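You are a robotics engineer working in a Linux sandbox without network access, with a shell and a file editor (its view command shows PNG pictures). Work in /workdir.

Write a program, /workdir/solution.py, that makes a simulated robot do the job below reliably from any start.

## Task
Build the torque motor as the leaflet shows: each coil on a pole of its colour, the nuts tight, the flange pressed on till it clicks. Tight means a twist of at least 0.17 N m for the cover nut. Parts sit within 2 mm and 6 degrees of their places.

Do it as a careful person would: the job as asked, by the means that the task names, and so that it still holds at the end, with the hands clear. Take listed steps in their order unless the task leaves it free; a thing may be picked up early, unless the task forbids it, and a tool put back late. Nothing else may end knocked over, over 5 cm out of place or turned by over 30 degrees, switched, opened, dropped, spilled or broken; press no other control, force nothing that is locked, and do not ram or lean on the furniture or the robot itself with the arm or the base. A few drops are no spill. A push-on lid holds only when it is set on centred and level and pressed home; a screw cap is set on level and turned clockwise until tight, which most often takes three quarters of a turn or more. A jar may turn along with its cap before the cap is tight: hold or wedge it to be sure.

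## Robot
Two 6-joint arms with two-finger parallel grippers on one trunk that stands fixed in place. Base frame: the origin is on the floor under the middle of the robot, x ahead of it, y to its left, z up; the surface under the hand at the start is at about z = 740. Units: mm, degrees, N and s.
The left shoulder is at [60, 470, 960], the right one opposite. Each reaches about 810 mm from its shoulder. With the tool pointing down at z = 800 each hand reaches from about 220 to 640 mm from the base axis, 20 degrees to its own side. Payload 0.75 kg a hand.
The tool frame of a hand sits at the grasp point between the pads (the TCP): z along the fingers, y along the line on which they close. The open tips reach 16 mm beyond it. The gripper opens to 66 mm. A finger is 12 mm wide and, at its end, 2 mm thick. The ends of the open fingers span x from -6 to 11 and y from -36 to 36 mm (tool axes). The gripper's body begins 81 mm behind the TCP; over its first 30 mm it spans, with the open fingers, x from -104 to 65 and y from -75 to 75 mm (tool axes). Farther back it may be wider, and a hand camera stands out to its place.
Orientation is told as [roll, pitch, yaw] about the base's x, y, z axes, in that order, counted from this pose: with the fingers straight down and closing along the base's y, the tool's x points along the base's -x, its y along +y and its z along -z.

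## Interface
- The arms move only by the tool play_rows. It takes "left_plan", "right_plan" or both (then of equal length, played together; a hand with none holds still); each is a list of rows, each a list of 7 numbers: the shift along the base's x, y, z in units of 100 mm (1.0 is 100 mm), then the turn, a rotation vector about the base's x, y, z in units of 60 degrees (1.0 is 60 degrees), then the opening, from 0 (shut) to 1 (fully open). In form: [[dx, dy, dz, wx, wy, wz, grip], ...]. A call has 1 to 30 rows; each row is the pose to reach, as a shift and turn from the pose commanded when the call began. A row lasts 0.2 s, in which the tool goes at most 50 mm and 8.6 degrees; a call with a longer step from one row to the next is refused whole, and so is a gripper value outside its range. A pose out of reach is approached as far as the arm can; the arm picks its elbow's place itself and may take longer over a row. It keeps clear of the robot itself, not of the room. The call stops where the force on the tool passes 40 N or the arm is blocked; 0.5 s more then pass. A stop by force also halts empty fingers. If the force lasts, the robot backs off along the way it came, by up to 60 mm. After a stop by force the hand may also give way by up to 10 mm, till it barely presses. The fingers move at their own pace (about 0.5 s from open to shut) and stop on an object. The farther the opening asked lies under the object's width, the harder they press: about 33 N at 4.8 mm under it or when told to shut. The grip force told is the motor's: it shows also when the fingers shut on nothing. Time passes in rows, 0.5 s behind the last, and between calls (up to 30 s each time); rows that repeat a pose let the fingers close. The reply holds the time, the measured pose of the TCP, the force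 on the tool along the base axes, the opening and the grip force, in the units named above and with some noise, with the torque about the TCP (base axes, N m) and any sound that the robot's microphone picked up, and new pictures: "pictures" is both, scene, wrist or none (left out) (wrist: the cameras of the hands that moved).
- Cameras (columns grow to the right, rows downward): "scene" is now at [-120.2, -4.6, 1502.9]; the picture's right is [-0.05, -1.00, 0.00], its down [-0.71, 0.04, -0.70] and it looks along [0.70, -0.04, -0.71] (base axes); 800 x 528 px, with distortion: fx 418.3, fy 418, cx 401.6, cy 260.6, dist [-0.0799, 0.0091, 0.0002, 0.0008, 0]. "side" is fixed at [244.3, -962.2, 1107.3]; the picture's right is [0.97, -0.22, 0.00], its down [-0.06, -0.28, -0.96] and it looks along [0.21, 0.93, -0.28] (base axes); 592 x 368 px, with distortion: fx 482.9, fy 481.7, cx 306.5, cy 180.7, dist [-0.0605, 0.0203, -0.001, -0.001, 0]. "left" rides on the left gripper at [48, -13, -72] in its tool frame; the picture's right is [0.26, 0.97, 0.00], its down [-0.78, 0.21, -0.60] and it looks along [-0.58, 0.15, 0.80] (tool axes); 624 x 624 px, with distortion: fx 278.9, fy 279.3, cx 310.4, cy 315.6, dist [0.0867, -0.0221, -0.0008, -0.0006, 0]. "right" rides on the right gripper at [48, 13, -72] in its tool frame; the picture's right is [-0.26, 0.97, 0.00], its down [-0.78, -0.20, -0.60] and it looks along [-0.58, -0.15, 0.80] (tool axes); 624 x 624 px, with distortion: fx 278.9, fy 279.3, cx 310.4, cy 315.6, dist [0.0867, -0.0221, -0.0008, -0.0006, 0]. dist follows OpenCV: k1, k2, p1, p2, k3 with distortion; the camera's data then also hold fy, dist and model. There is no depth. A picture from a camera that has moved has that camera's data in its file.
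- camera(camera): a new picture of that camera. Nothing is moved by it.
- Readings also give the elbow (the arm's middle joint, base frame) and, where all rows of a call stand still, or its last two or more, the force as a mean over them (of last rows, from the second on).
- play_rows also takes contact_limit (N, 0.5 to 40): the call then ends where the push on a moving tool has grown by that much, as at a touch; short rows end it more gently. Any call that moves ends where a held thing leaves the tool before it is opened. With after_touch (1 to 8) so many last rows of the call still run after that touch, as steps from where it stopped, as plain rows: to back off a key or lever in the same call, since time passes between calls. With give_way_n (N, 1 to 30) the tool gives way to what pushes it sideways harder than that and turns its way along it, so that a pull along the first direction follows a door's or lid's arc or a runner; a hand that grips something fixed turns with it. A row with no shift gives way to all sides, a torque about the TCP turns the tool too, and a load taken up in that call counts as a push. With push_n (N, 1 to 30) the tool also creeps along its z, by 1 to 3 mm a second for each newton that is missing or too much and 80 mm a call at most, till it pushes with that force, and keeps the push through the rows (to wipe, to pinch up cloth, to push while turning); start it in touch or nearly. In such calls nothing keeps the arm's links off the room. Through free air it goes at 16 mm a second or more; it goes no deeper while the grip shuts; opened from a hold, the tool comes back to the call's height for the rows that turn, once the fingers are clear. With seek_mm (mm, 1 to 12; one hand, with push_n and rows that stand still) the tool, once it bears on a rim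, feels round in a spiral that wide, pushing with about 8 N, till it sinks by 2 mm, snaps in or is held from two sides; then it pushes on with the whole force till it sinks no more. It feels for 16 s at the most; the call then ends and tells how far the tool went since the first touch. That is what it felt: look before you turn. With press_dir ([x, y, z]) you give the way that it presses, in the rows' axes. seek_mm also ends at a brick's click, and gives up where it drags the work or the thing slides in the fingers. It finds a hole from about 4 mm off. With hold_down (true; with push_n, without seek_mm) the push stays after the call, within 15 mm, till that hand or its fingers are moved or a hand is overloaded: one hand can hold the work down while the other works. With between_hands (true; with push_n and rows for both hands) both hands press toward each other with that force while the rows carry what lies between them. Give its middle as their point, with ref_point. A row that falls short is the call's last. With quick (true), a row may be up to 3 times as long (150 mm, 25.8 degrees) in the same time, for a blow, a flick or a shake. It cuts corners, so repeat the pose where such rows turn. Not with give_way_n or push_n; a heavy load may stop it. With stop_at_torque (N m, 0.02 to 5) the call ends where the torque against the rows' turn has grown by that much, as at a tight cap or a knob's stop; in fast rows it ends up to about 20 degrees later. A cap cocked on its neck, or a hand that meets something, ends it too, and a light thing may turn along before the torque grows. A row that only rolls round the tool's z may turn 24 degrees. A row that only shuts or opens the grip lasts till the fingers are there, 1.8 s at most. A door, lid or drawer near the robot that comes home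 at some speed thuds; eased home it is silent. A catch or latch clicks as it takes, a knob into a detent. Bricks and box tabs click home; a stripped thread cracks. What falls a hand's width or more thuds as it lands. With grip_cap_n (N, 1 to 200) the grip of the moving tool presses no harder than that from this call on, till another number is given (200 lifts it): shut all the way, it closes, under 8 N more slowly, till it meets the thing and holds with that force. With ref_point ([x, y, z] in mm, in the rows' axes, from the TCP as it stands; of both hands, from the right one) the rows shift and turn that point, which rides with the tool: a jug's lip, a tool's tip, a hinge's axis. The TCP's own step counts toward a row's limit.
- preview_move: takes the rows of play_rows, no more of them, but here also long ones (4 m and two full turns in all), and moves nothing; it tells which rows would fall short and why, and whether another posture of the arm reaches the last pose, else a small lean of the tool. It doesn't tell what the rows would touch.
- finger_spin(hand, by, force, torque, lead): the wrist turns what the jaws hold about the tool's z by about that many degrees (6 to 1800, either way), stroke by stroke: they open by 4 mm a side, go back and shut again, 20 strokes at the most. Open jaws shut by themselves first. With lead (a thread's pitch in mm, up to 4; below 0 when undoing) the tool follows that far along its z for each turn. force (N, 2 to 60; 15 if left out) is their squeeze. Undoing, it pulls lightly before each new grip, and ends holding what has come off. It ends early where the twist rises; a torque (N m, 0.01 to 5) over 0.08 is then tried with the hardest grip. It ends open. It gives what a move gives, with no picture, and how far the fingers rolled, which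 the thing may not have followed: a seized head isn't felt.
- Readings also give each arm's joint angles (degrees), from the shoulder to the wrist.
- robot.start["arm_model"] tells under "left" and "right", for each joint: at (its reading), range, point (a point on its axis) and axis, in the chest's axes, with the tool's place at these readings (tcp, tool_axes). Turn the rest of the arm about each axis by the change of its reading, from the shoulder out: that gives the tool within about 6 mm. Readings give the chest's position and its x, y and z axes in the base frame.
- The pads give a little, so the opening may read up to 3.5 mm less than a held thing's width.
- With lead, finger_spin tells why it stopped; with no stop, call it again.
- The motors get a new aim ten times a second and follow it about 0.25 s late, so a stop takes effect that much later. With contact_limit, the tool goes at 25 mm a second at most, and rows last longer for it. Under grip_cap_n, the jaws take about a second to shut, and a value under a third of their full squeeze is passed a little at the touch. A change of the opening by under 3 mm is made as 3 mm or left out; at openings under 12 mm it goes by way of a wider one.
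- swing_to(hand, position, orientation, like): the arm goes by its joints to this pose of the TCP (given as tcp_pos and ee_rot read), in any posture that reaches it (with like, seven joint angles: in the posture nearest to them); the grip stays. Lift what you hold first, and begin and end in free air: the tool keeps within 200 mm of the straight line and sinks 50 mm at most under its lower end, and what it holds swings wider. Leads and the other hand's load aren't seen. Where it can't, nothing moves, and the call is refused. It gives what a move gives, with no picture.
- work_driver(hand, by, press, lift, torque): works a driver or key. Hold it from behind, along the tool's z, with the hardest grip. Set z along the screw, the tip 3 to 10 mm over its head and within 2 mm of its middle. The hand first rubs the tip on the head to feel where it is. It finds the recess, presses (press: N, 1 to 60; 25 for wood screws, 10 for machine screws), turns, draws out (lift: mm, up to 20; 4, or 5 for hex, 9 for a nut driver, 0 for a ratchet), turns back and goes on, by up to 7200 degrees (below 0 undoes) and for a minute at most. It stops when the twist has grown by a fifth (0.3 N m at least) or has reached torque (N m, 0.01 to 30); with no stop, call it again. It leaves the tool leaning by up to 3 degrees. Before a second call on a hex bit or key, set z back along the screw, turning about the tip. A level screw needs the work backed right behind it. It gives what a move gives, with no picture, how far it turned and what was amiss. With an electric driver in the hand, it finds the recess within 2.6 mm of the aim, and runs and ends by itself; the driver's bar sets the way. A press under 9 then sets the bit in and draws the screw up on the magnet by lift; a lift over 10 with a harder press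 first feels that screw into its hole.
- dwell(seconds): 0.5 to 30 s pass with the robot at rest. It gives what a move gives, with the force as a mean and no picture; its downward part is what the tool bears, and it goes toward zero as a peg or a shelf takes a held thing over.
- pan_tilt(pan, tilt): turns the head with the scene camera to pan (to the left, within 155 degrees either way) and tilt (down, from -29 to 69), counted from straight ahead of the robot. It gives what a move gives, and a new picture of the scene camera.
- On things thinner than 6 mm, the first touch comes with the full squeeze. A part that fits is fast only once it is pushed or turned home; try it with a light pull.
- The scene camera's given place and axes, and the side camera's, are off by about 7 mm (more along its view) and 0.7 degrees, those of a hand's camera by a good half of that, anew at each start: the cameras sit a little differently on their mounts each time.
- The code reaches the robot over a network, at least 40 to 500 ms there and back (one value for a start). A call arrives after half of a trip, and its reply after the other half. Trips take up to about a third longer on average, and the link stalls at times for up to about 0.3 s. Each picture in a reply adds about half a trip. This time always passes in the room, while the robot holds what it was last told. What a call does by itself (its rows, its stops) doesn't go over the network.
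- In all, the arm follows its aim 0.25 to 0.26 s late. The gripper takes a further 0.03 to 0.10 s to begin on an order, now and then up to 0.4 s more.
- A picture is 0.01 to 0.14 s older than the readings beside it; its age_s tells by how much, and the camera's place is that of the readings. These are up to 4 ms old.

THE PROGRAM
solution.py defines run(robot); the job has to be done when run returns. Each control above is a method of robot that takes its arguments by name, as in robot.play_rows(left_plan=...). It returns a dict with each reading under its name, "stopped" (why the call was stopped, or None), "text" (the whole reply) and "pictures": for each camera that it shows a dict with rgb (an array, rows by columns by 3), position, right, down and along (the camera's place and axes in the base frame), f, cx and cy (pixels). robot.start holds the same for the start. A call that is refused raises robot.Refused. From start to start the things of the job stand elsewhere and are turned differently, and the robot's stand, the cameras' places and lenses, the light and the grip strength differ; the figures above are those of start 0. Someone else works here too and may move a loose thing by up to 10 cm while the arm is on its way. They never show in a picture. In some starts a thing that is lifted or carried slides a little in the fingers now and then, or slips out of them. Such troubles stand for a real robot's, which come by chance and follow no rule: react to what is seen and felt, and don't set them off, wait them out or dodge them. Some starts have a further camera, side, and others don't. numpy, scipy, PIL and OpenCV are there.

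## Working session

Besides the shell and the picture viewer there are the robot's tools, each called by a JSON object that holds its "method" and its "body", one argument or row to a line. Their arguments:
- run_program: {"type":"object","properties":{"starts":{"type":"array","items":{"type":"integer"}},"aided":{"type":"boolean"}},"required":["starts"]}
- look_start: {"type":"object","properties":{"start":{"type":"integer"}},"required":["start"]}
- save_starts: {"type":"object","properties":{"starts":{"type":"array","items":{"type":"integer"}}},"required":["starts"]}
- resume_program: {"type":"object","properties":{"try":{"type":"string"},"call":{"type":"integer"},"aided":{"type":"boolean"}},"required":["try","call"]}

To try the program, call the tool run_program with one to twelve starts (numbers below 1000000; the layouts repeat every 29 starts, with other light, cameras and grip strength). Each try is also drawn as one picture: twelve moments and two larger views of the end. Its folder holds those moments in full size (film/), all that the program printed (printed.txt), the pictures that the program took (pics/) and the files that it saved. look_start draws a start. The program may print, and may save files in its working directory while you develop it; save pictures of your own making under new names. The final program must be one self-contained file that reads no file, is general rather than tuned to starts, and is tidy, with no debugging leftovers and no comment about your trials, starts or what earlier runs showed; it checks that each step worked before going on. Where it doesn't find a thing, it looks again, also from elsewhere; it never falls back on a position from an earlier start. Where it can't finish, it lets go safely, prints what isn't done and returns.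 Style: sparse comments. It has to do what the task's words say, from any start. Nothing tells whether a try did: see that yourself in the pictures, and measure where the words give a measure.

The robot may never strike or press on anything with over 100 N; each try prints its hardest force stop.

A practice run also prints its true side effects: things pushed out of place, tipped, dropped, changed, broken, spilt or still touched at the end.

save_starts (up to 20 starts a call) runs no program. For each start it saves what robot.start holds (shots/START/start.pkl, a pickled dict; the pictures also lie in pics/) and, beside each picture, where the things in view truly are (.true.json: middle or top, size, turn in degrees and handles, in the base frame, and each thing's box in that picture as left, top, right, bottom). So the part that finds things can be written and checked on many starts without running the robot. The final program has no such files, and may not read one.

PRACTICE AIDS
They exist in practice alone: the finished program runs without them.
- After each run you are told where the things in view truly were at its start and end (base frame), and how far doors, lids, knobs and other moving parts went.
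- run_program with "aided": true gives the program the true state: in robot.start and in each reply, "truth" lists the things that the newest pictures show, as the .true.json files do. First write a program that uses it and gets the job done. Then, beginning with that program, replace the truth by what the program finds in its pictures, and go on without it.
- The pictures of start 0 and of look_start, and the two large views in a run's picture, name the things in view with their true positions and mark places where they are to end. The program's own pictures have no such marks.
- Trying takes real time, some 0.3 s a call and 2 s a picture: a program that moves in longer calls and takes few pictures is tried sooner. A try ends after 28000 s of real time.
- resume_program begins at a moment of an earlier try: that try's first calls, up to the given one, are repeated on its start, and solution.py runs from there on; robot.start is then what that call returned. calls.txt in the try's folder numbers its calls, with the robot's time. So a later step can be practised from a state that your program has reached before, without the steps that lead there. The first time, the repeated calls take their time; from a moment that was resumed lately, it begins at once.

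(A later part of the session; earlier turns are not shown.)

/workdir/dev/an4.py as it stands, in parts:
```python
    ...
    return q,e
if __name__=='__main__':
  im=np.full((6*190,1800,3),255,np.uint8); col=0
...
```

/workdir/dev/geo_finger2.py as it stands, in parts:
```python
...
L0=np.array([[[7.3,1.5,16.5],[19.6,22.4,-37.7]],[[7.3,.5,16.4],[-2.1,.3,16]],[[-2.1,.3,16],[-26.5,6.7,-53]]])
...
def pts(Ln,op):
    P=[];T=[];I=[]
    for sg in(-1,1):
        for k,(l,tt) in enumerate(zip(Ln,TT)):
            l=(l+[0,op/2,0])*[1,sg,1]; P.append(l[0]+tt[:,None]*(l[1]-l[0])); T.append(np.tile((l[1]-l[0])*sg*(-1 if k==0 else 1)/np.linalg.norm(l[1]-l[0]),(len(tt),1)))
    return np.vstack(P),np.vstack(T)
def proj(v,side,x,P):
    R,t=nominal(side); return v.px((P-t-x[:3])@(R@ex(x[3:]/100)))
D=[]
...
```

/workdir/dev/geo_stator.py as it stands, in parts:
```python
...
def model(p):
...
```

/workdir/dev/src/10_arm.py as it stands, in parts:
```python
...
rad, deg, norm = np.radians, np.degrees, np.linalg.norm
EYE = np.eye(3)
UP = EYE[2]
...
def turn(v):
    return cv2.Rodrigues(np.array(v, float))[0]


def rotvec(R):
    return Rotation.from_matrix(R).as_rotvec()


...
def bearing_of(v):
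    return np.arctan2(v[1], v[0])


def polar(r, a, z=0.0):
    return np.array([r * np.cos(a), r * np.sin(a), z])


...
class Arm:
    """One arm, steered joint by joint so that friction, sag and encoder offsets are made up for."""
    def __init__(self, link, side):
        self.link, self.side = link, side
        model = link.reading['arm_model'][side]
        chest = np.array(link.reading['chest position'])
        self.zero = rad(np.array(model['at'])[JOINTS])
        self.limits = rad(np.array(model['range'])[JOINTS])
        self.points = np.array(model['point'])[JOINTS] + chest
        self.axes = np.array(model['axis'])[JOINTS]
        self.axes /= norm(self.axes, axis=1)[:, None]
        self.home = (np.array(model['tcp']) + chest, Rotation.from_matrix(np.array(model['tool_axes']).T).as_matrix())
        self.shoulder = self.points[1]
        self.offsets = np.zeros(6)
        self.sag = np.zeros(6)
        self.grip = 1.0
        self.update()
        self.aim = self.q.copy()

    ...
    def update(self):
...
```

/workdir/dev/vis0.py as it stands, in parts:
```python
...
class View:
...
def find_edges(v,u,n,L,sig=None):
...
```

View /tmp/c.png

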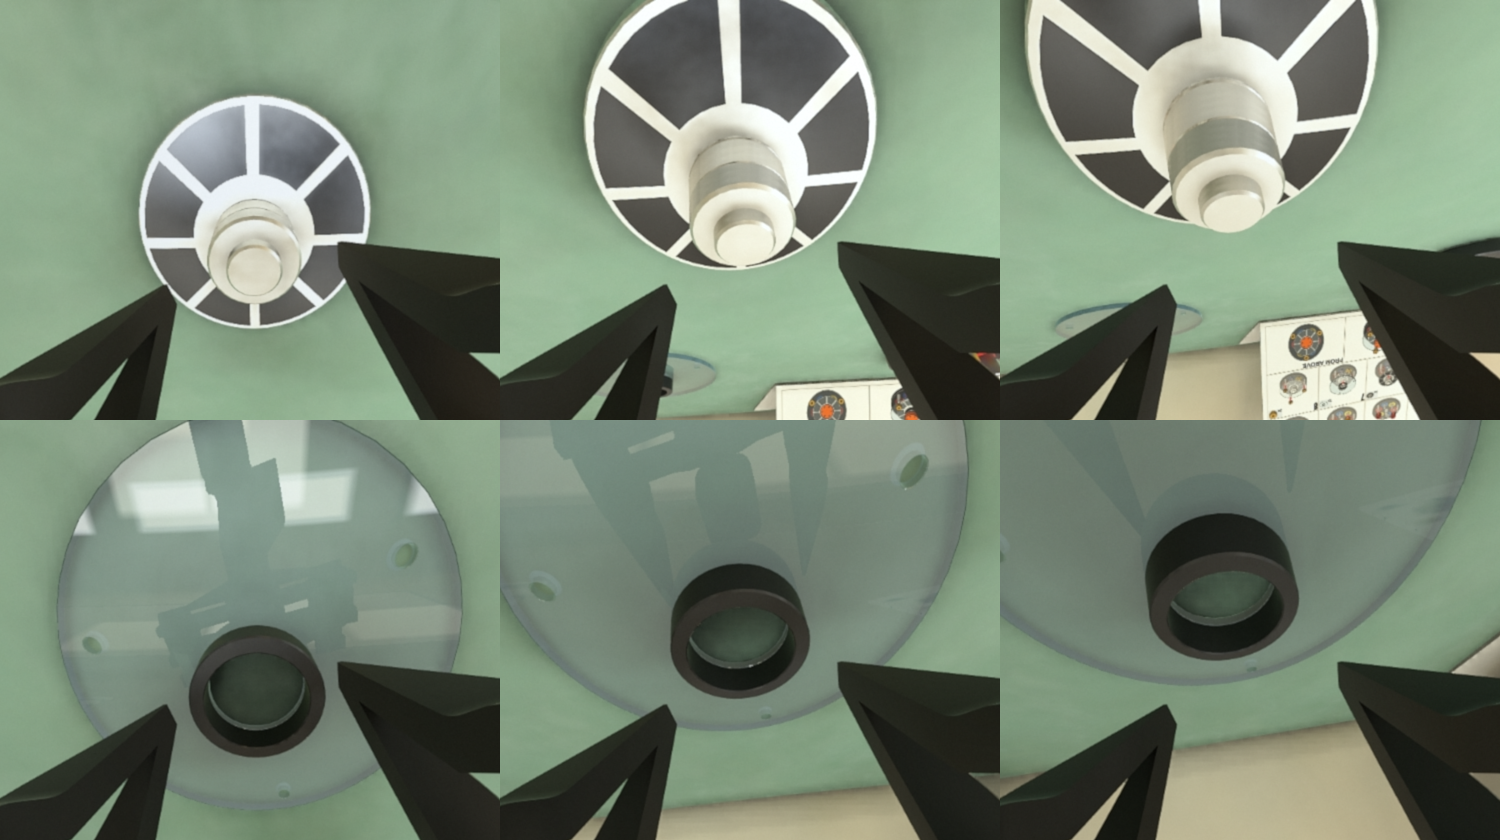

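```bash
cd /workdir; cat > dev/geo_finger3.py <<'E'
exec(open('dev/geo_finger2.py').read().split("Ln=L0.copy()")[0])
X=[d[2] for d in D]; D=[[d[0],d[1],i,d[3]] for i,d in enumerate(D)]
for run,s in(('005_start0',0),('005_start3',3)):
    st,log=pickle.load(open(f'runs/{run}/log.pkl','rb'))[:2]
    for n,k,r in log[:6]:
        for side in('left','right'):
            if side in r['pictures']: D.append([View(r['pictures'][side]),side,2*s+(side=='right'),r[side+'_opening']])
print(len(D),[d[3] for d in D[58:]])
Ln=np.array([[[8.6,0.4,16.51],[19.77,22.63,-37.16]],[[7.43,-0.92,14.1],[-1.99,-1.08,13.58]],[[0.22,-1.12,15.05],[-24.54,5.7,-54.05]]])
for L in(6,6,5,4,3,2,2):
    M=[]
    for v,side,j,op in D:
        x=X[j]
        P,T=pts(Ln,op); u=proj(v,side,x,P); tt=proj(v,side,x,P+T*.1)-u; n=np.c_[tt[:,1],-tt[:,0]]; n/=np.linalg.norm(n,axis=1)[:,None]
        off,g=find_edges(v,u,n,L); M.append((u+n*off[:,None],n,(g>5)&(u>3).all(1)&(u<620).all(1)))
    for it in range(4):
        N=18+6*58; H=np.zeros((N,N)); G=np.zeros(N); allr=[]
        for i,((v,side,j,op),(u,n,ok)) in enumerate(zip(D,M)):
            x=X[j]; PP=[pts(Ln+.01*np.eye(18)[k].reshape(3,2,3),op)[0] for k in range(18)]; P=pts(Ln,op)[0]
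            f=lambda x,P:((proj(v,side,x,P)-u)*n).sum(1)[ok]
            r=f(x,P); allr.append(r); J=np.array([(f(x,p)-r)/.01 for p in PP]+[(f(x+np.eye(6)[k]*.01,P)-r)/.01 for k in range(6)]).T
            w=1/(1+(r/(L/4))**2)**2/.3**2; ix=np.r_[np.arange(18),18+6*j+np.arange(6)]
            H[np.ix_(ix,ix)]+=J.T@(J*w[:,None]); G[ix]+=J.T@(w*r)
        for j in range(58):
            ix=18+6*j+np.arange(6); pr=1/np.array([3,3,3,.5,.5,.5])**2; H[ix,ix]+=pr; G[ix]+=pr*X[j]
        H[:18,:18]+=np.eye(18)/16; G[:18]+=(Ln-L0).ravel()/16
        d=-np.linalg.solve(H,G); Ln+=d[:18].reshape(3,2,3)
        for j in range(58): X[j]=X[j]+d[18+6*j:][:6]
    print(L,np.median(np.abs(np.concatenate(allr))))
print(Ln.round(2).tolist()); X=np.array(X); print(X[:8]); print(X.mean(0),X.std(0),np.abs(X).max(0)); print(X[::2].mean(0),X[1::2].mean(0)); print(np.array([np.median(np.abs(r)) for r in allr[58:]]))
E
python dev/geo_finger3.py
```

```text
-20.019571 1.5566932
74 [66.1, 66.1, 50.0, 50.0, 32.9, 32.9, 19.9, 19.9, 66.0, 66.0, 50.0, 50.0, 33.0, 33.0, 20.0, 20.0]
6 0.08120410785143478
6 0.07896488499065263
5 0.07859598925957556
4 0.0855859497726641
3 0.08033325604148678
2 0.07566862469275315
2 0.07261640493033833
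[[[8.69, 3.37, 13.92], [19.78, 26.66, -40.45]], [[5.17, 0.02, 16.65], [-0.24, 0.14, 16.3]], [[-1.77, 0.06, 15.83], [-27.27, 7.18, -54.28]]]
[[ 0.12 -0.73  0.34  0.16  0.97  0.06]
 [ 1.81  0.67 -1.74  0.13 -0.25  0.55]
 [-5.08  2.68  2.5  -0.24  0.15  0.04]
 [ 3.82  5.14 -4.91  0.2  -0.8  -0.04]
 [-3.79  0.37  3.36 -0.26 -0.08 -0.63]
 [-2.83 -1.47  1.74  0.56  0.21  0.33]
 [-5.31  2.66 10.58 -0.38 -0.04  0.  ]
 [ 5.81  5.54 -4.11  0.27 -0.77  0.35]]
[-0.01  0.47  0.06 -0.04  0.03 -0.02] [3.35 2.5  4.22 0.41 0.45 0.39] [ 8.76  5.54 10.58  1.12  1.02  0.93]
[-0.69  0.44  0.03 -0.13  0.26 -0.09] [ 0.68  0.51  0.09  0.05 -0.2   0.05]
[0.07 0.08 0.06 0.05 0.11 0.1  0.13 0.1  0.13 0.09 0.06 0.05 0.08 0.08 0.15 0.15]
```

```bash
cd /workdir; cat > dev/src/20_vision.py <<'E'


# ---------------------------------------------------------------- pictures and shapes

def sample(image, uv):
    flat = np.ascontiguousarray(uv, np.float32).reshape(-1, 2)
    padded = np.resize(flat, (len(flat) // 1000 + 1, 1000, 2))
    values = cv2.remap(image, padded, None, cv2.INTER_LINEAR, borderMode=cv2.BORDER_CONSTANT)
    return values.reshape(-1, *image.shape[2:])[:len(flat)].reshape(*uv.shape[:-1], *image.shape[2:])


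def grid(*axes):
    return np.stack(np.meshgrid(*axes, indexing='ij'), -1).reshape(-1, len(axes))


def span(reach, step):
    return np.arange(-int(reach / step), int(reach / step) + 1) * float(step)


class Picture:
    """A camera picture with its lens, its pose (R, t) and the pixels that nothing of the robot hides."""

    def __init__(self, data):
        self.rgb = np.asarray(data['rgb'], np.float32) / 255
        self.focal = np.array([data['f'], data.get('fy', data['f'])])
        self.centre = np.array([data['cx'], data['cy']])
        self.lens = np.array(data.get('dist', np.zeros(5)), float)
        self.R = Rotation.from_matrix(np.array([data['right'], data['down'], data['along']]).T).as_matrix()
        self.t = np.array(data['position'], float)
        self.lab = cv2.GaussianBlur(cv2.cvtColor(self.rgb, cv2.COLOR_RGB2Lab), (0, 0), 0.7)
        self.free = np.pad(np.ones(np.array(self.lab.shape[:2]) - 8, np.float32), 4)
        gx, gy = (cv2.Sobel(self.lab, -1, dx, 1 - dx, scale=1 / 8) for dx in (1, 0))
        xx, yy, xy = (cv2.GaussianBlur((a * b).sum(2), (0, 0), 0.8) for a, b in ((gx, gx), (gy, gy), (gx, gy)))
        self.grain = np.dstack([xx - yy, 2 * xy]) / (xx + yy + 6)[..., None]

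    def distort(self, x):
        k1, k2, p1, p2, k3 = self.lens
        a, b = x[..., 0], x[..., 1]
        r2 = np.minimum(a * a + b * b, 3.0)
        gain = 1 + r2 * (k1 + r2 * (k2 + r2 * k3))
        bent = [a * gain + 2 * p1 * a * b + p2 * (r2 + 2 * a * a), b * gain + p1 * (r2 + 2 * b * b) + 2 * p2 * a * b]
        return np.stack(bent, -1) * self.focal + self.centre

    def project(self, P):
        X = (P - self.t) @ self.R
        return self.distort(X[..., :2] / np.maximum(X[..., 2:], 1.0))

    def outline(self, P, T):
        """Pixels and unit normals of edge points P with tangents T."""
        uv = self.project(P)
        d = self.project(P + 0.1 * T) - uv
        return uv, d[..., ::-1] * [1, -1] / (norm(d, axis=-1, keepdims=True) + 1e-9)

    def agreement(self, uv, normals):
        """Per point, how well the picture's edges run the expected way: 1 along, 0 no edge, -1 across."""
        x, y = normals[..., 0], normals[..., 1]
        grain = sample(self.grain, uv)
        return (grain[..., 0] * (x * x - y * y) + grain[..., 1] * 2 * x * y) * sample(self.free, uv)

    def edges(self, uv, normals, reach):
        """Shift along each normal to the best colour edge, and that edge's strength."""
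        steps = np.arange(-reach - 1, reach + 1.01, 0.5)
        across = uv[:, None] + steps[:, None] * normals[:, None]
        along = normals[:, None, ::-1] * [1, -1]
        profile = sum(sample(self.lab, across + k * along) for k in (-1, 0, 1)) / 3
        slope, steps = norm(profile[:, 2:] - profile[:, :-2], axis=2), steps[1:-1]
        peak = (slope[:, 1:-1] >= slope[:, :-2]) & (slope[:, 1:-1] > slope[:, 2:])
        merit = peak * np.sqrt(slope[:, 1:-1]) * np.exp(-0.5 * (steps[1:-1] / reach) ** 2)
        k, i = merit.argmax(1) + 1, np.arange(len(uv))
        a, b, c = slope[i, k - 1], slope[i, k], slope[i, k + 1]
        return steps[k] + 0.5 * np.clip(0.5 * (a - c) / np.minimum(a - 2 * b + c, -1e-6), -1, 1), b * peak.any(1)


def hidden(P, eye, solids):
    """Which points lie behind upright cylinders (x, y, radius, bottom, top)."""
    x, y, r, z0, z1 = np.reshape(solids, (-1, 5)).T
    d = eye - P
    ox, oy, dz = P[:, :1] - x, P[:, 1:2] - y, np.where(np.abs(d[:, 2:]) < 1e-6, 1e-6, d[:, 2:])
    a, b = (d[:, :2] ** 2).sum(1, keepdims=True) + 1e-9, ox * d[:, :1] + oy * d[:, 1:2]
    root = np.sqrt(np.maximum(b * b - a * (ox * ox + oy * oy - (r - 0.15) ** 2), 0))
    za, zb = (z0 + 0.15 - P[:, 2:]) / dz, (z1 - 0.15 - P[:, 2:]) / dz
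    near = np.maximum(np.maximum((-b - root) / a, np.minimum(za, zb)), 0)
    return (np.minimum(np.minimum((-b + root) / a, np.maximum(za, zb)), 1) > near).any(1)


class Shape:
    """Upright cylinders (x, y, radius, bottom, top) and the circles (x, y, radius, height) that show on them."""

    def __init__(self, solids=(), circles=(), spacing=2.5, masks=()):
        self.solids, self.circles, self.spacing = list(solids), list(circles), spacing
        self.masks = self.solids + list(masks)

    def points(self, eye):
        """Edge points seen from `eye`, with their tangents."""
        P, T = [], []
        for x, y, r, z in self.circles:
            n = int(np.clip(2 * np.pi * r / self.spacing, 8, 120))
            a = (np.arange(n) + 0.5) * 2 * np.pi / n
            P.append(np.c_[x + r * np.cos(a), y + r * np.sin(a), z + 0 * a])
            T.append(np.c_[-np.sin(a), np.cos(a), 0 * a])
        for x, y, r, z0, z1 in self.solids:
            d = eye[:2] - [x, y]
            heights = np.arange(z0 + 2, z1 - 1.5, self.spacing)
            for sign in (-1, 1) if norm(d) > 1.2 * r else ():
                P.append(polar(r, bearing_of(d) + sign * np.arccos(r / norm(d))) + [x, y, 0] + heights[:, None] * UP)
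                T.append(np.tile(UP, (len(heights), 1)))
        P, T = np.vstack(P), np.vstack(T)
        seen = ~hidden(P, eye, self.masks)
        return P[seen], T[seen]


def placed(picture, shape, R, t):
    P, T = shape.points((picture.t - t) @ R)
    return P @ R.T + t, T @ R.T


def search(picture, shape, R, t, shifts):
    """How well the shape's edges show with it shifted by each of `shifts`."""
    P, T = placed(picture, shape, R, t)
    uv, normals = picture.outline(P, T)
    scores = [picture.agreement(picture.project(P + part[:, None]), normals).mean(1)
              for part in np.array_split(shifts, len(shifts) * len(P) // 200000 + 1)]
    return np.concatenate(scores)


class Fit:
    """A shape's pose refined on the picture's edges; `doubt` is the prior spread (mm, degrees) along `axes`."""

    def __init__(self, picture, shape, R, t, doubt, axes=EYE, reaches=(4, 3, 2, 2), pivot=(0, 0, 0)):
        basis = np.kron(np.eye(2), axes) * np.r_[doubt[:3], rad(doubt[3:])]
        total = np.zeros(6)
        self.R, self.t, self.support, self.count = R, t, 0.0, 0
        for reach in reaches:
            P, T = placed(picture, shape, self.R, self.t)
            uv, normals = picture.outline(P, T)
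            free = sample(picture.free, uv) > 0.99
            if free.sum() < 12:
                self.support = 0.0
                return
            P, uv, normals = P[free], uv[free], normals[free]
            shift, strength = picture.edges(uv, normals, reach)
            middle = self.t + self.R @ pivot
            moves = np.stack([((picture.project(P + 0.05 * e) - uv) * normals).sum(1) / 0.05 for e in EYE], 1)
            J = np.c_[moves, np.cross(P - middle, moves)]
            A, step = J @ basis, np.zeros(6)
            for _ in range(5):
                miss = shift - A @ step
                weight = np.clip(strength / 4 - 0.4, 0, 1) / (1 + (miss / (reach / 4)) ** 2) ** 2 / (reach / 4) ** 2
                step = np.linalg.solve(A.T @ (A * weight[:, None]) + np.eye(6), A.T @ (weight * shift) - total)
            total += step
            move = basis @ step
            self.R = turn(move[3:]) @ self.R
            self.t = middle + move[:3] - self.R @ pivot
            self.support, self.count = np.mean((np.abs(miss) < 0.8) & (strength > 2.5)), len(P)
            self.information = J.T @ (J * weight[:, None])
E
cat > dev/lib.py <<'E'
import glob,pickle,sys
for _f in sorted(glob.glob('/workdir/dev/src/*.py')): exec(compile(open(_f).read(),_f,'exec'))
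np.set_printoptions(precision=2,suppress=True,linewidth=200)
def overlay(pic,items,sc=2,col=(255,0,255)):
    im=cv2.resize((pic.rgb[...,::-1]*255).astype(np.uint8),None,fx=sc,fy=sc,interpolation=cv2.INTER_CUBIC)
    for shape,R,t in items:
        u=pic.project(placed(pic,shape,R,t)[0]); u=u[sample(pic.free,u)>.99]
        for x in u: cv2.circle(im,tuple(np.round((x+.5)*sc-.5).astype(int).tolist()),1,col,-1)
    return im
def cut(pic,im,t,half,size=400):
    sc=im.shape[0]/pic.rgb.shape[0]; u=pic.project(np.array(t,float))*sc; h=half*pic.focal[0]/((t-pic.t)@pic.R[:,2])*sc
    M=np.array([[size/2/h,0,size/2-u[0]*size/2/h],[0,size/2/h,size/2-u[1]*size/2/h]])
    return cv2.warpAffine(im,M,(size,size),flags=cv2.INTER_CUBIC)
def montage(ims,n,f='/tmp/c.png'):
    ims=list(ims)+[ims[0]*0]*(-len(ims)%n); cv2.imwrite(f,np.vstack([np.hstack(ims[i:i+n]) for i in range(0,len(ims),n)]))
E
python - <<'E'
exec(open('/workdir/dev/lib.py').read())
ims=[]
st,log,notes=pickle.load(open('runs/009_start12/log.pkl','rb'))
for i in (15,17,18,4,6,12):
    n=notes[i]; p=Picture(log[n[0]][2]['pictures'][n[2]]); ims.append(cut(p,(p.rgb[...,::-1]*255).astype(np.uint8),n[4]+[0,0,5.],35 if i>13 else 45,380))
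st,log,notes=pickle.load(open('runs/010_start0/log.pkl','rb'))
for i,c in ((1,[622,-169,749]),(2,[622,-169,749]),(5,[632,-84,747]),(6,[632,-84,747]),(12,[294,-125,752]),(14,[294,-125,752])):
    p=Picture(log[notes[i][0]][2]['pictures']['right']); ims.append(cut(p,(p.rgb[...,::-1]*255).astype(np.uint8),np.array(c,float),30 if i not in(5,6) else 42,380))
montage(ims,4)
E
```

```text
(no output)
```

View /tmp/c.png

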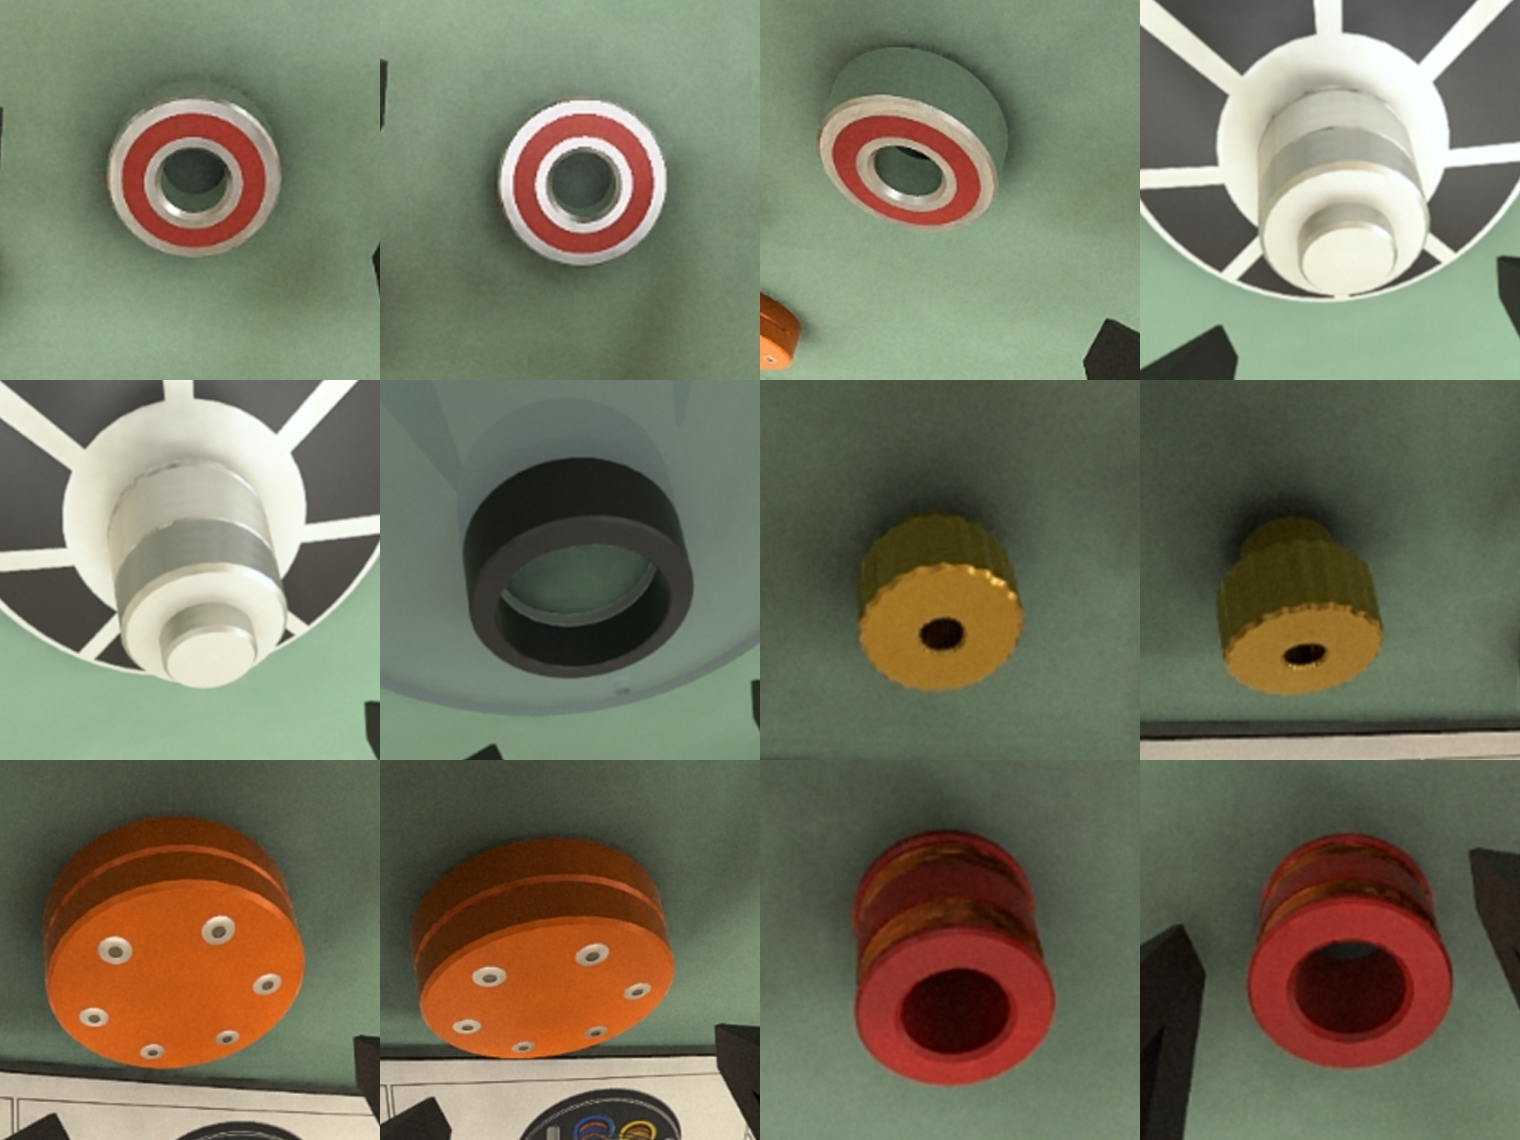

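```bash
cd /workdir; cat > dev/src/30_hand.py <<'E'


# ---------------------------------------------------------------- hand cameras

class Fingers:
    """The two fingers in tool axes; y counts outward from the pad."""
    LINES = np.array([[(8.84, 3.68, 13.19), (17.01, 20.84, -26.86)], [(4.09, 0.04, 16.58), (0.84, 0.12, 16.37)],
                      [(-2.79, 0.34, 13.03), (-24.72, 6.47, -47.27)]])
    WEDGE = np.array([(7.7, 0, 16.8), (-2, 0, 16.8), (7.9, 2.4, 16.8), (-2, 2.4, 16.8), (-27.3, 7.2, -54.3), (19.5, 5.7, -39),
                      (19.8, 26.7, -40.5), (-22, 26.7, -40.5)])
    KNUCKLE = np.array([(19.5, 5.7, -39), (19.8, 26.7, -40.5), (25.5, 28, -43.8), (28.8, 5.7, -49), (19.7, 28, -59.5),
                        (-18.6, 7.4, -59), (-27.3, 7.2, -54.3), (-22, 26.7, -40.5)])

    def __init__(self, opening):
        self.opening = opening

    def both(self, P):
        return [(P + [0, self.opening / 2, 0]) * [1, sign, 1] for sign in (-1, 1)]

    def points(self, eye):
        P, T = [], []
        for sign, lines in zip((-1, 1), self.both(self.LINES)):
            for (a, b), n, way in zip(lines, (24, 6, 24), (-1, 1, 1)):
                P.append(np.linspace(a, b, n))
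                T.append(np.tile((b - a) / norm(b - a) * sign * way, (n, 1)))
        return np.vstack(P), np.vstack(T)

    def blank(self, picture):
        """Takes the fingers out of a picture whose pose is given in tool axes."""
        mask = np.zeros(picture.free.shape, np.uint8)
        for corners in self.both(self.WEDGE) + self.both(self.KNUCKLE):
            pairs = np.array(list(itertools.combinations(corners, 2)))
            P = np.linspace(pairs[:, 0], pairs[:, 1], 12).reshape(-1, 3)
            P = P[(P - picture.t) @ picture.R[:, 2] > 12]
            cv2.fillConvexPoly(mask, cv2.convexHull(picture.project(P).round().astype(np.int32)), 1)
        picture.free[cv2.dilate(mask, np.ones((9, 9))) > 0] = 0


def find_mount(data, side, opening):
    """The hand camera's pose in tool axes, measured on the fingers' outline, and how well that fitted."""
    s = 1 if side == 'left' else -1
    picture, fingers = Picture(data), Fingers(opening)
    picture.R = Rotation.from_matrix([[0.256 * s, -0.7758, -0.5767], [0.9667, 0.2055 * s, 0.1528 * s],
                                      [0, -0.5966, 0.8025]]).as_matrix()
    picture.t = np.array([48.3, -12.8 * s, -72.5])
    P, T = fingers.points(picture.t)
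    normals, shifts = picture.outline(P, T)[1], grid(*[span(12, 1)] * 3)
    shade = np.minimum(cv2.GaussianBlur(picture.lab[..., 0], (0, 0), 1.5), 45)
    uv = picture.project(P + shifts[:, None])
    contrast = (sample(shade, uv - 3 * normals) - sample(shade, uv + 3 * normals)).mean(1)
    fit = Fit(picture, fingers, EYE, shifts[contrast.argmax()], [3, 3, 3, 0.25, 0.25, 0.25], pivot=picture.t)
    return fit.R.T @ picture.R, (picture.t - fit.t) @ fit.R, fit.support
E
python - <<'E'
exec(open('/workdir/dev/lib.py').read())
import time
out=[];ims=[]
for s in range(29):
    st=pickle.load(open(f'shots/{s}/start.pkl','rb'))
    for side in('left','right'):
        t0=time.time(); R,t,sup=find_mount(st['pictures'][side],side,st[side+'_opening']); out.append([*(t-[48.3,-12.8 if side=='left' else 12.8,-72.5]),sup])
        if s in(0,3):
            p=Picture(st['pictures'][side]); p.R,p.t=R,t; Fingers(st[side+'_opening']).blank(p); ims.append((p.rgb[...,::-1]**.6*255*(0.6+0.4*p.free[...,None])).astype(np.uint8)[::2,::2])
out=np.array(out); print(out[:8],out.mean(0),out.std(0),np.sort(out[:,3]),time.time()-t0)
st,log,notes=pickle.load(open('runs/010_start0/log.pkl','rb'))
R,t,_=find_mount(st['pictures']['right'],'right',66.1)
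for n in(14,15,19,29):
    r=log[notes[n][0]][2]; op=[x[2]['right_opening'] for x in log[:notes[n][0]+1] if 'right_opening' in x[2]][-1]
    p=Picture(r['pictures']['right']); p.R,p.t=R,t; Fingers(op).blank(p); ims.append((p.rgb[...,::-1]**.6*255*(0.6+0.4*p.free[...,None])).astype(np.uint8)[::2,::2])
montage(ims,4)
E
```

```text
[[ 0.23 -0.75  0.32  0.95]
 [ 1.89  0.7  -1.78  0.98]
 [-5.08  2.68  2.45  0.97]
 [ 3.85  4.99 -4.97  0.97]
 [-3.86  0.41  3.46  1.  ]
 [-2.87 -1.48  1.94  0.93]
 [-5.32  2.64 10.67  0.96]
 [ 5.84  5.46 -4.01  0.98]] [-0.06  0.47  0.19  0.97] [3.36 2.5  4.24 0.02] [0.92 0.93 0.94 0.94 0.94 0.95 0.95 0.95 0.95 0.96 0.96 0.96 0.96 0.96 0.96 0.96 0.96 0.97 0.97 0.97 0.97 0.97 0.97 0.97 0.97 0.97 0.97 0.97 0.98 0.98 0.98 0.98 0.98 0.98 0.98 0.98 0.98 0.98 0.98
 0.98 0.98 0.98 0.99 0.99 0.99 0.99 0.99 0.99 0.99 0.99 0.99 1.   1.   1.   1.   1.   1.   1.  ] 0.23794794082641602
```

View /tmp/c.png

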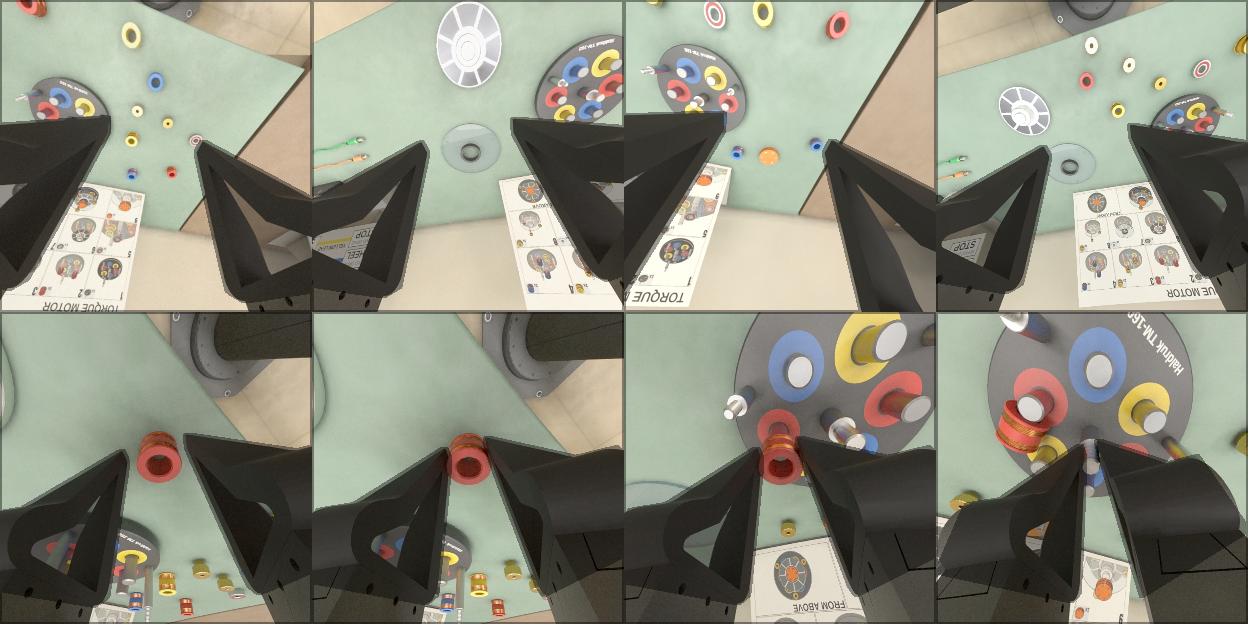

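```bash
cd /workdir; python - <<'E'
s=open('dev/src/30_hand.py').read()
a=s.index("    KNUCKLE"); b=s.index("    def __init__(self, opening)")
s=s[:a]+'''    KNUCKLE = np.array([(19.5, 5.7, -39), (19.8, 26.7, -40.5), (28.8, 5.7, -49), (26, 50, -47), (26, 90, -70), (-30, 90, -75),
                        (-18.6, 7.4, -59), (-27.3, 7.2, -54.3), (-25, 10, -85), (19.7, 28, -59.5)])

'''+s[b:]
open('dev/src/30_hand.py','w').write(s)
E
cat > dev/geo_parts.py <<'E'
exec(open('/workdir/dev/lib.py').read())
class FL:
    def __init__(s,st): s.reading=dict(st)
def views(run,offs=None):
    st,log,notes=pickle.load(open(f'runs/{run}/log.pkl','rb')); link=FL(st); A={s:Arm(link,s) for s in('left','right')}
    M={s:find_mount(st['pictures'][s],s,66.1) for s in A}; out={}
    if offs: A['right'].offsets=rad(offs)
    for i,(n,k,r) in enumerate(log):
        link.reading.update(r)
        for s in A:
            if s in r['pictures']:
                a=A[s]; a.update(); p=Picture(r['pictures'][s]); p.R,p.t=M[s][:2]; Fingers(a.opening).blank(p); p.R,p.t=a.R@p.R,a.P+a.R@p.t; out[i]=p
    return [(out.get(n[0]),n) for n in notes]
def bundle(name,V,model,p0,fixed,reach=10,tilt=3):
    p=dict(p0); keys=[k for k in p if k not in fixed]; poses=[]
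    for pic,t in V:
        sh=grid(span(reach,1),span(reach,1),span(reach*.8,2)); sc=search(pic,model(p),EYE,t,sh); poses.append([EYE,t+sh[sc.argmax()]])
    for L in(6,5,4,4,3,3,2,2,2):
        N=len(keys)+6*len(V); H=np.eye(N)*.1; g=np.zeros(N); sups=[]
        for i,(pic,_) in enumerate(V):
            R,t=poses[i]; eye=(pic.t-t)@R; S=model(p); masks=S.masks
            def pts(S):
                S.masks=[(1e4,0,1,0,1)]; return S.points(eye)
            P,T=pts(S); ok=~hidden(P,eye,masks); uv,n=pic.outline(P@R.T+t,T@R.T); ok&=sample(pic.free,uv)>.99
            sh,st=pic.edges(uv,n,L); ok&=st>3; W=P@R.T+t
            mv=np.stack([((pic.project(W+.05*e)-uv)*n).sum(1)/.05 for e in EYE],1); J=[]
            for k in keys:
                Q=pts(model({**p,k:p[k]+1e-5}))[0]; J.append(((Q-P)@R.T*mv).sum(1)/1e-5 if len(Q)==len(P) else 0*sh)
            J=np.c_[np.array(J).T,mv,np.cross(W-t,mv)/57.3][ok]; sh=sh[ok]; w=1/(1+(sh/(L/3))**2)**2*4
            ix=np.r_[np.arange(len(keys)),len(keys)+6*i+np.arange(6)]; H[np.ix_(ix,ix)]+=J.T@(J*w[:,None]); g[ix]+=J.T@(w*sh)
            H[ix[-3:],ix[-3:]]+=1/tilt**2*10; g[ix[-3:]]-=deg(rotvec(R))/tilt**2*10; sups.append(np.median(np.abs(sh)))
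        d=np.linalg.solve(H,g)
        for k,x in zip(keys,d): p[k]+=x
        for i in range(len(V)):
            x=d[len(keys)+6*i:][:6]; poses[i]=[turn(rad(x[3:]))@poses[i][0],poses[i][1]+x[:3]]
    print(name,{k:round(float(x),2) for k,x in p.items()},np.array(sups)); print('   ',[(np.round(q[1]-v[1],1).tolist(),deg(rotvec(q[0]))[:2].round(1).tolist()) for q,v in zip(poses,V)])
    return [cut(pic,overlay(pic,[(model(p),R,t)],3),t+[0,0,10],max(c[2] for c in model(p).circles)*1.35+5,380) for (pic,_),(R,t) in zip(V,poses)]
if __name__=='__main__':
    A=views('010_start0',[0.4,0.91,-1.46,-1.87,1.57,3.7]); B=views('009_start12'); ims=[]
    at=lambda *c:np.array([*c[:2],740.])
    ims+=bundle('coil',[(A[i][0],at(294,-125)) for i in range(9,16)],lambda p:Shape([(0,0,15,22,24),(0,0,p['rw'],1,23),(0,0,15,0,2)],[(0,0,p['ro'],p['zo']),(0,0,p['ri'],p['zi']),(0,0,p['rb'],p['zb'])],1.5),dict(ro=15,zo=23.5,ri=8.8,zi=23.3,rb=15,zb=.5,rw=14.3),['zo','ro'],5,.5)[3:7:2]
    ims+=bundle('nut',[(A[i][0],at(622,-169)) for i in range(0,4)],lambda p:Shape([(0,0,p['r'],p['zh'],p['zo']),(0,0,p['rf'],0,p['zh'])],[(0,0,p['r'],p['zo']),(0,0,p['ri'],p['zi']),(0,0,p['r'],p['zh']),(0,0,p['rf'],0)],1.5),dict(r=12.3,zo=18.5,ri=3.3,zi=18.7,zh=7,rf=7.5),[],5,.5)[1:3]
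    ims+=bundle('flange',[(A[i][0],at(632,-84)) for i in range(4,8)],lambda p:Shape([(0,0,27,0,p['zo'])],[(0,0,27,p['zo']),(0,0,27,p['zb']),(0,0,27,p['zg'])]+[(*polar(p['R'],p['a']+k*np.pi/3)[:2],p['rs'],p['zs']) for k in range(6)],1.5),dict(zo=14.2,zb=.5,zg=6.5,R=20,a=rad(-3+30),rs=2.8,zs=15),['zb'],5,.5)[1:3]
    ims+=bundle('bearing',[(B[i][0],at(*B[i][1][4])) for i in range(14,19)],lambda p:Shape([],[(0,0,16,p['zo']),(0,0,p['r1'],10),(0,0,p['r2'],10),(0,0,p['ri'],p['zi'])],1.5,[(0,0,16,0,9.4)]),dict(zo=9.5,r1=13.3,r2=8.9,ri=6.3,zi=9.6),[],16)[1:5:3]
    ims+=bundle('rotor',[(B[i][0],at(*B[i][1][4])) for i in range(0,7)],lambda p:Shape([(0,0,p['rh'],p['zd'],p['zh']),(0,0,p['rs'],p['zh'],42.5)],[(0,0,58,p['ze']),(0,0,p['r1'],p['zd']),(0,0,p['r2'],p['zd']),(0,0,p['rh'],p['zh']),(0,0,p['rs'],42.5)],2,[(0,0,58,0,p['ze'])]),dict(ze=7.5,zd=8,r1=54,r2=28,rh=19,zh=34,rs=10),[],20)[1:7:3]
    ims+=bundle('cover',[(B[i][0],at(*B[i][1][4])) for i in range(7,14)],lambda p:Shape([(0,0,p['rc'],p['zp'],19.5)],[(0,0,82,p['ze']),(0,0,p['rc'],p['zp']),(0,0,p['rc'],19.5),(0,0,p['ri'],p['zi'])],2),dict(ze=4,zp=4,rc=24,ri=18,zi=19.5),[],20)[1:7:3]
    montage(ims,4)
E
python dev/geo_parts.py
```

```text
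coil {'ro': 15.0, 'zo': 23.5, 'ri': 8.8, 'zi': 23.3, 'rb': 15.02, 'zb': 1.31, 'rw': 14.44} [0.12 0.12 0.11 0.14 0.07 0.13 0.1 ]
    [([0.7, 2.3, -0.7], [-0.1, 0.0]), ([1.0, 2.7, -1.3], [-0.0, -0.1]), ([1.3, 2.9, -0.9], [0.0, -0.1]), ([1.4, 3.2, -0.8], [-0.1, 0.0]), ([0.7, 2.2, -1.6], [-0.0, -0.0]), ([1.0, 3.1, -1.3], [0.0, -0.1]), ([2.1, 2.1, -2.0], [-0.0, -0.1])]
nut {'r': 12.48, 'zo': 18.22, 'ri': 3.22, 'zi': 18.31, 'zh': 8.17, 'rf': 7.49} [0.16 0.22 0.26 0.17]
    [([4.5, -0.5, -5.9], [-0.1, 0.0]), ([1.9, -1.5, -2.5], [0.0, -0.0]), ([2.6, -1.3, -1.6], [0.0, -0.1]), ([2.1, -1.6, -3.0], [-0.0, -0.0])]
flange {'zo': 14.12, 'zb': 0.5, 'zg': 6.73, 'R': 19.35, 'a': 0.47, 'rs': 7.11, 'zs': 14.89} [0.16 0.18 0.25 0.18]
    [([1.9, -1.4, -1.1], [0.1, -0.2]), ([0.9, -2.0, -1.1], [0.2, -0.3]), ([1.0, -1.7, -1.2], [0.3, -0.4]), ([0.9, -2.1, -1.2], [0.1, -0.2])]
bearing {'zo': 9.08, 'r1': 13.34, 'r2': 9.17, 'ri': 6.5, 'zi': 8.84} [0.1  0.12 0.1  0.12 0.12]
    [([2.1, 0.2, -1.6], [0.5, -1.4]), ([1.1, -0.9, -1.3], [0.5, -1.7]), ([1.0, 0.0, -1.5], [1.6, -1.8]), ([2.1, 1.6, -3.4], [0.1, -0.9]), ([-3.2, -8.2, 1.9], [2.9, -2.6])]
rotor {'ze': 7.66, 'zd': 7.7, 'r1': 57.98, 'r2': 31.3, 'rh': 21.17, 'zh': 34.36, 'rs': 10.98} [0.08 0.1  0.1  0.12 0.16 0.08 0.15]
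    [([0.8, 1.6, -1.4], [0.5, -0.6]), ([0.6, 0.9, -1.2], [0.5, -0.5]), ([0.3, 1.3, -0.9], [0.5, -0.6]), ([0.6, 0.3, -1.0], [0.5, -0.5]), ([1.3, -0.3, 0.5], [0.0, -0.6]), ([-0.3, 1.4, -1.9], [0.7, -0.4]), ([1.8, -1.3, 1.2], [-0.2, -0.8])]
cover {'ze': 0.45, 'zp': 7.43, 'rc': 24.05, 'ri': 18.57, 'zi': 19.77} [0.32 0.21 0.17 0.1  0.16 0.46 0.18]
    [([-4.5, 1.0, 5.9], [0.6, -4.5]), ([-7.1, 0.5, 14.3], [0.7, 1.3]), ([-2.9, -6.3, 14.4], [-0.3, -0.2]), ([-2.5, 7.1, 14.2], [0.1, -0.7]), ([-10.5, -1.4, 12.5], [-0.0, -0.5]), ([-4.6, -3.9, 6.6], [0.9, -2.5]), ([-8.7, -0.2, 13.6], [0.4, 0.5])]
```

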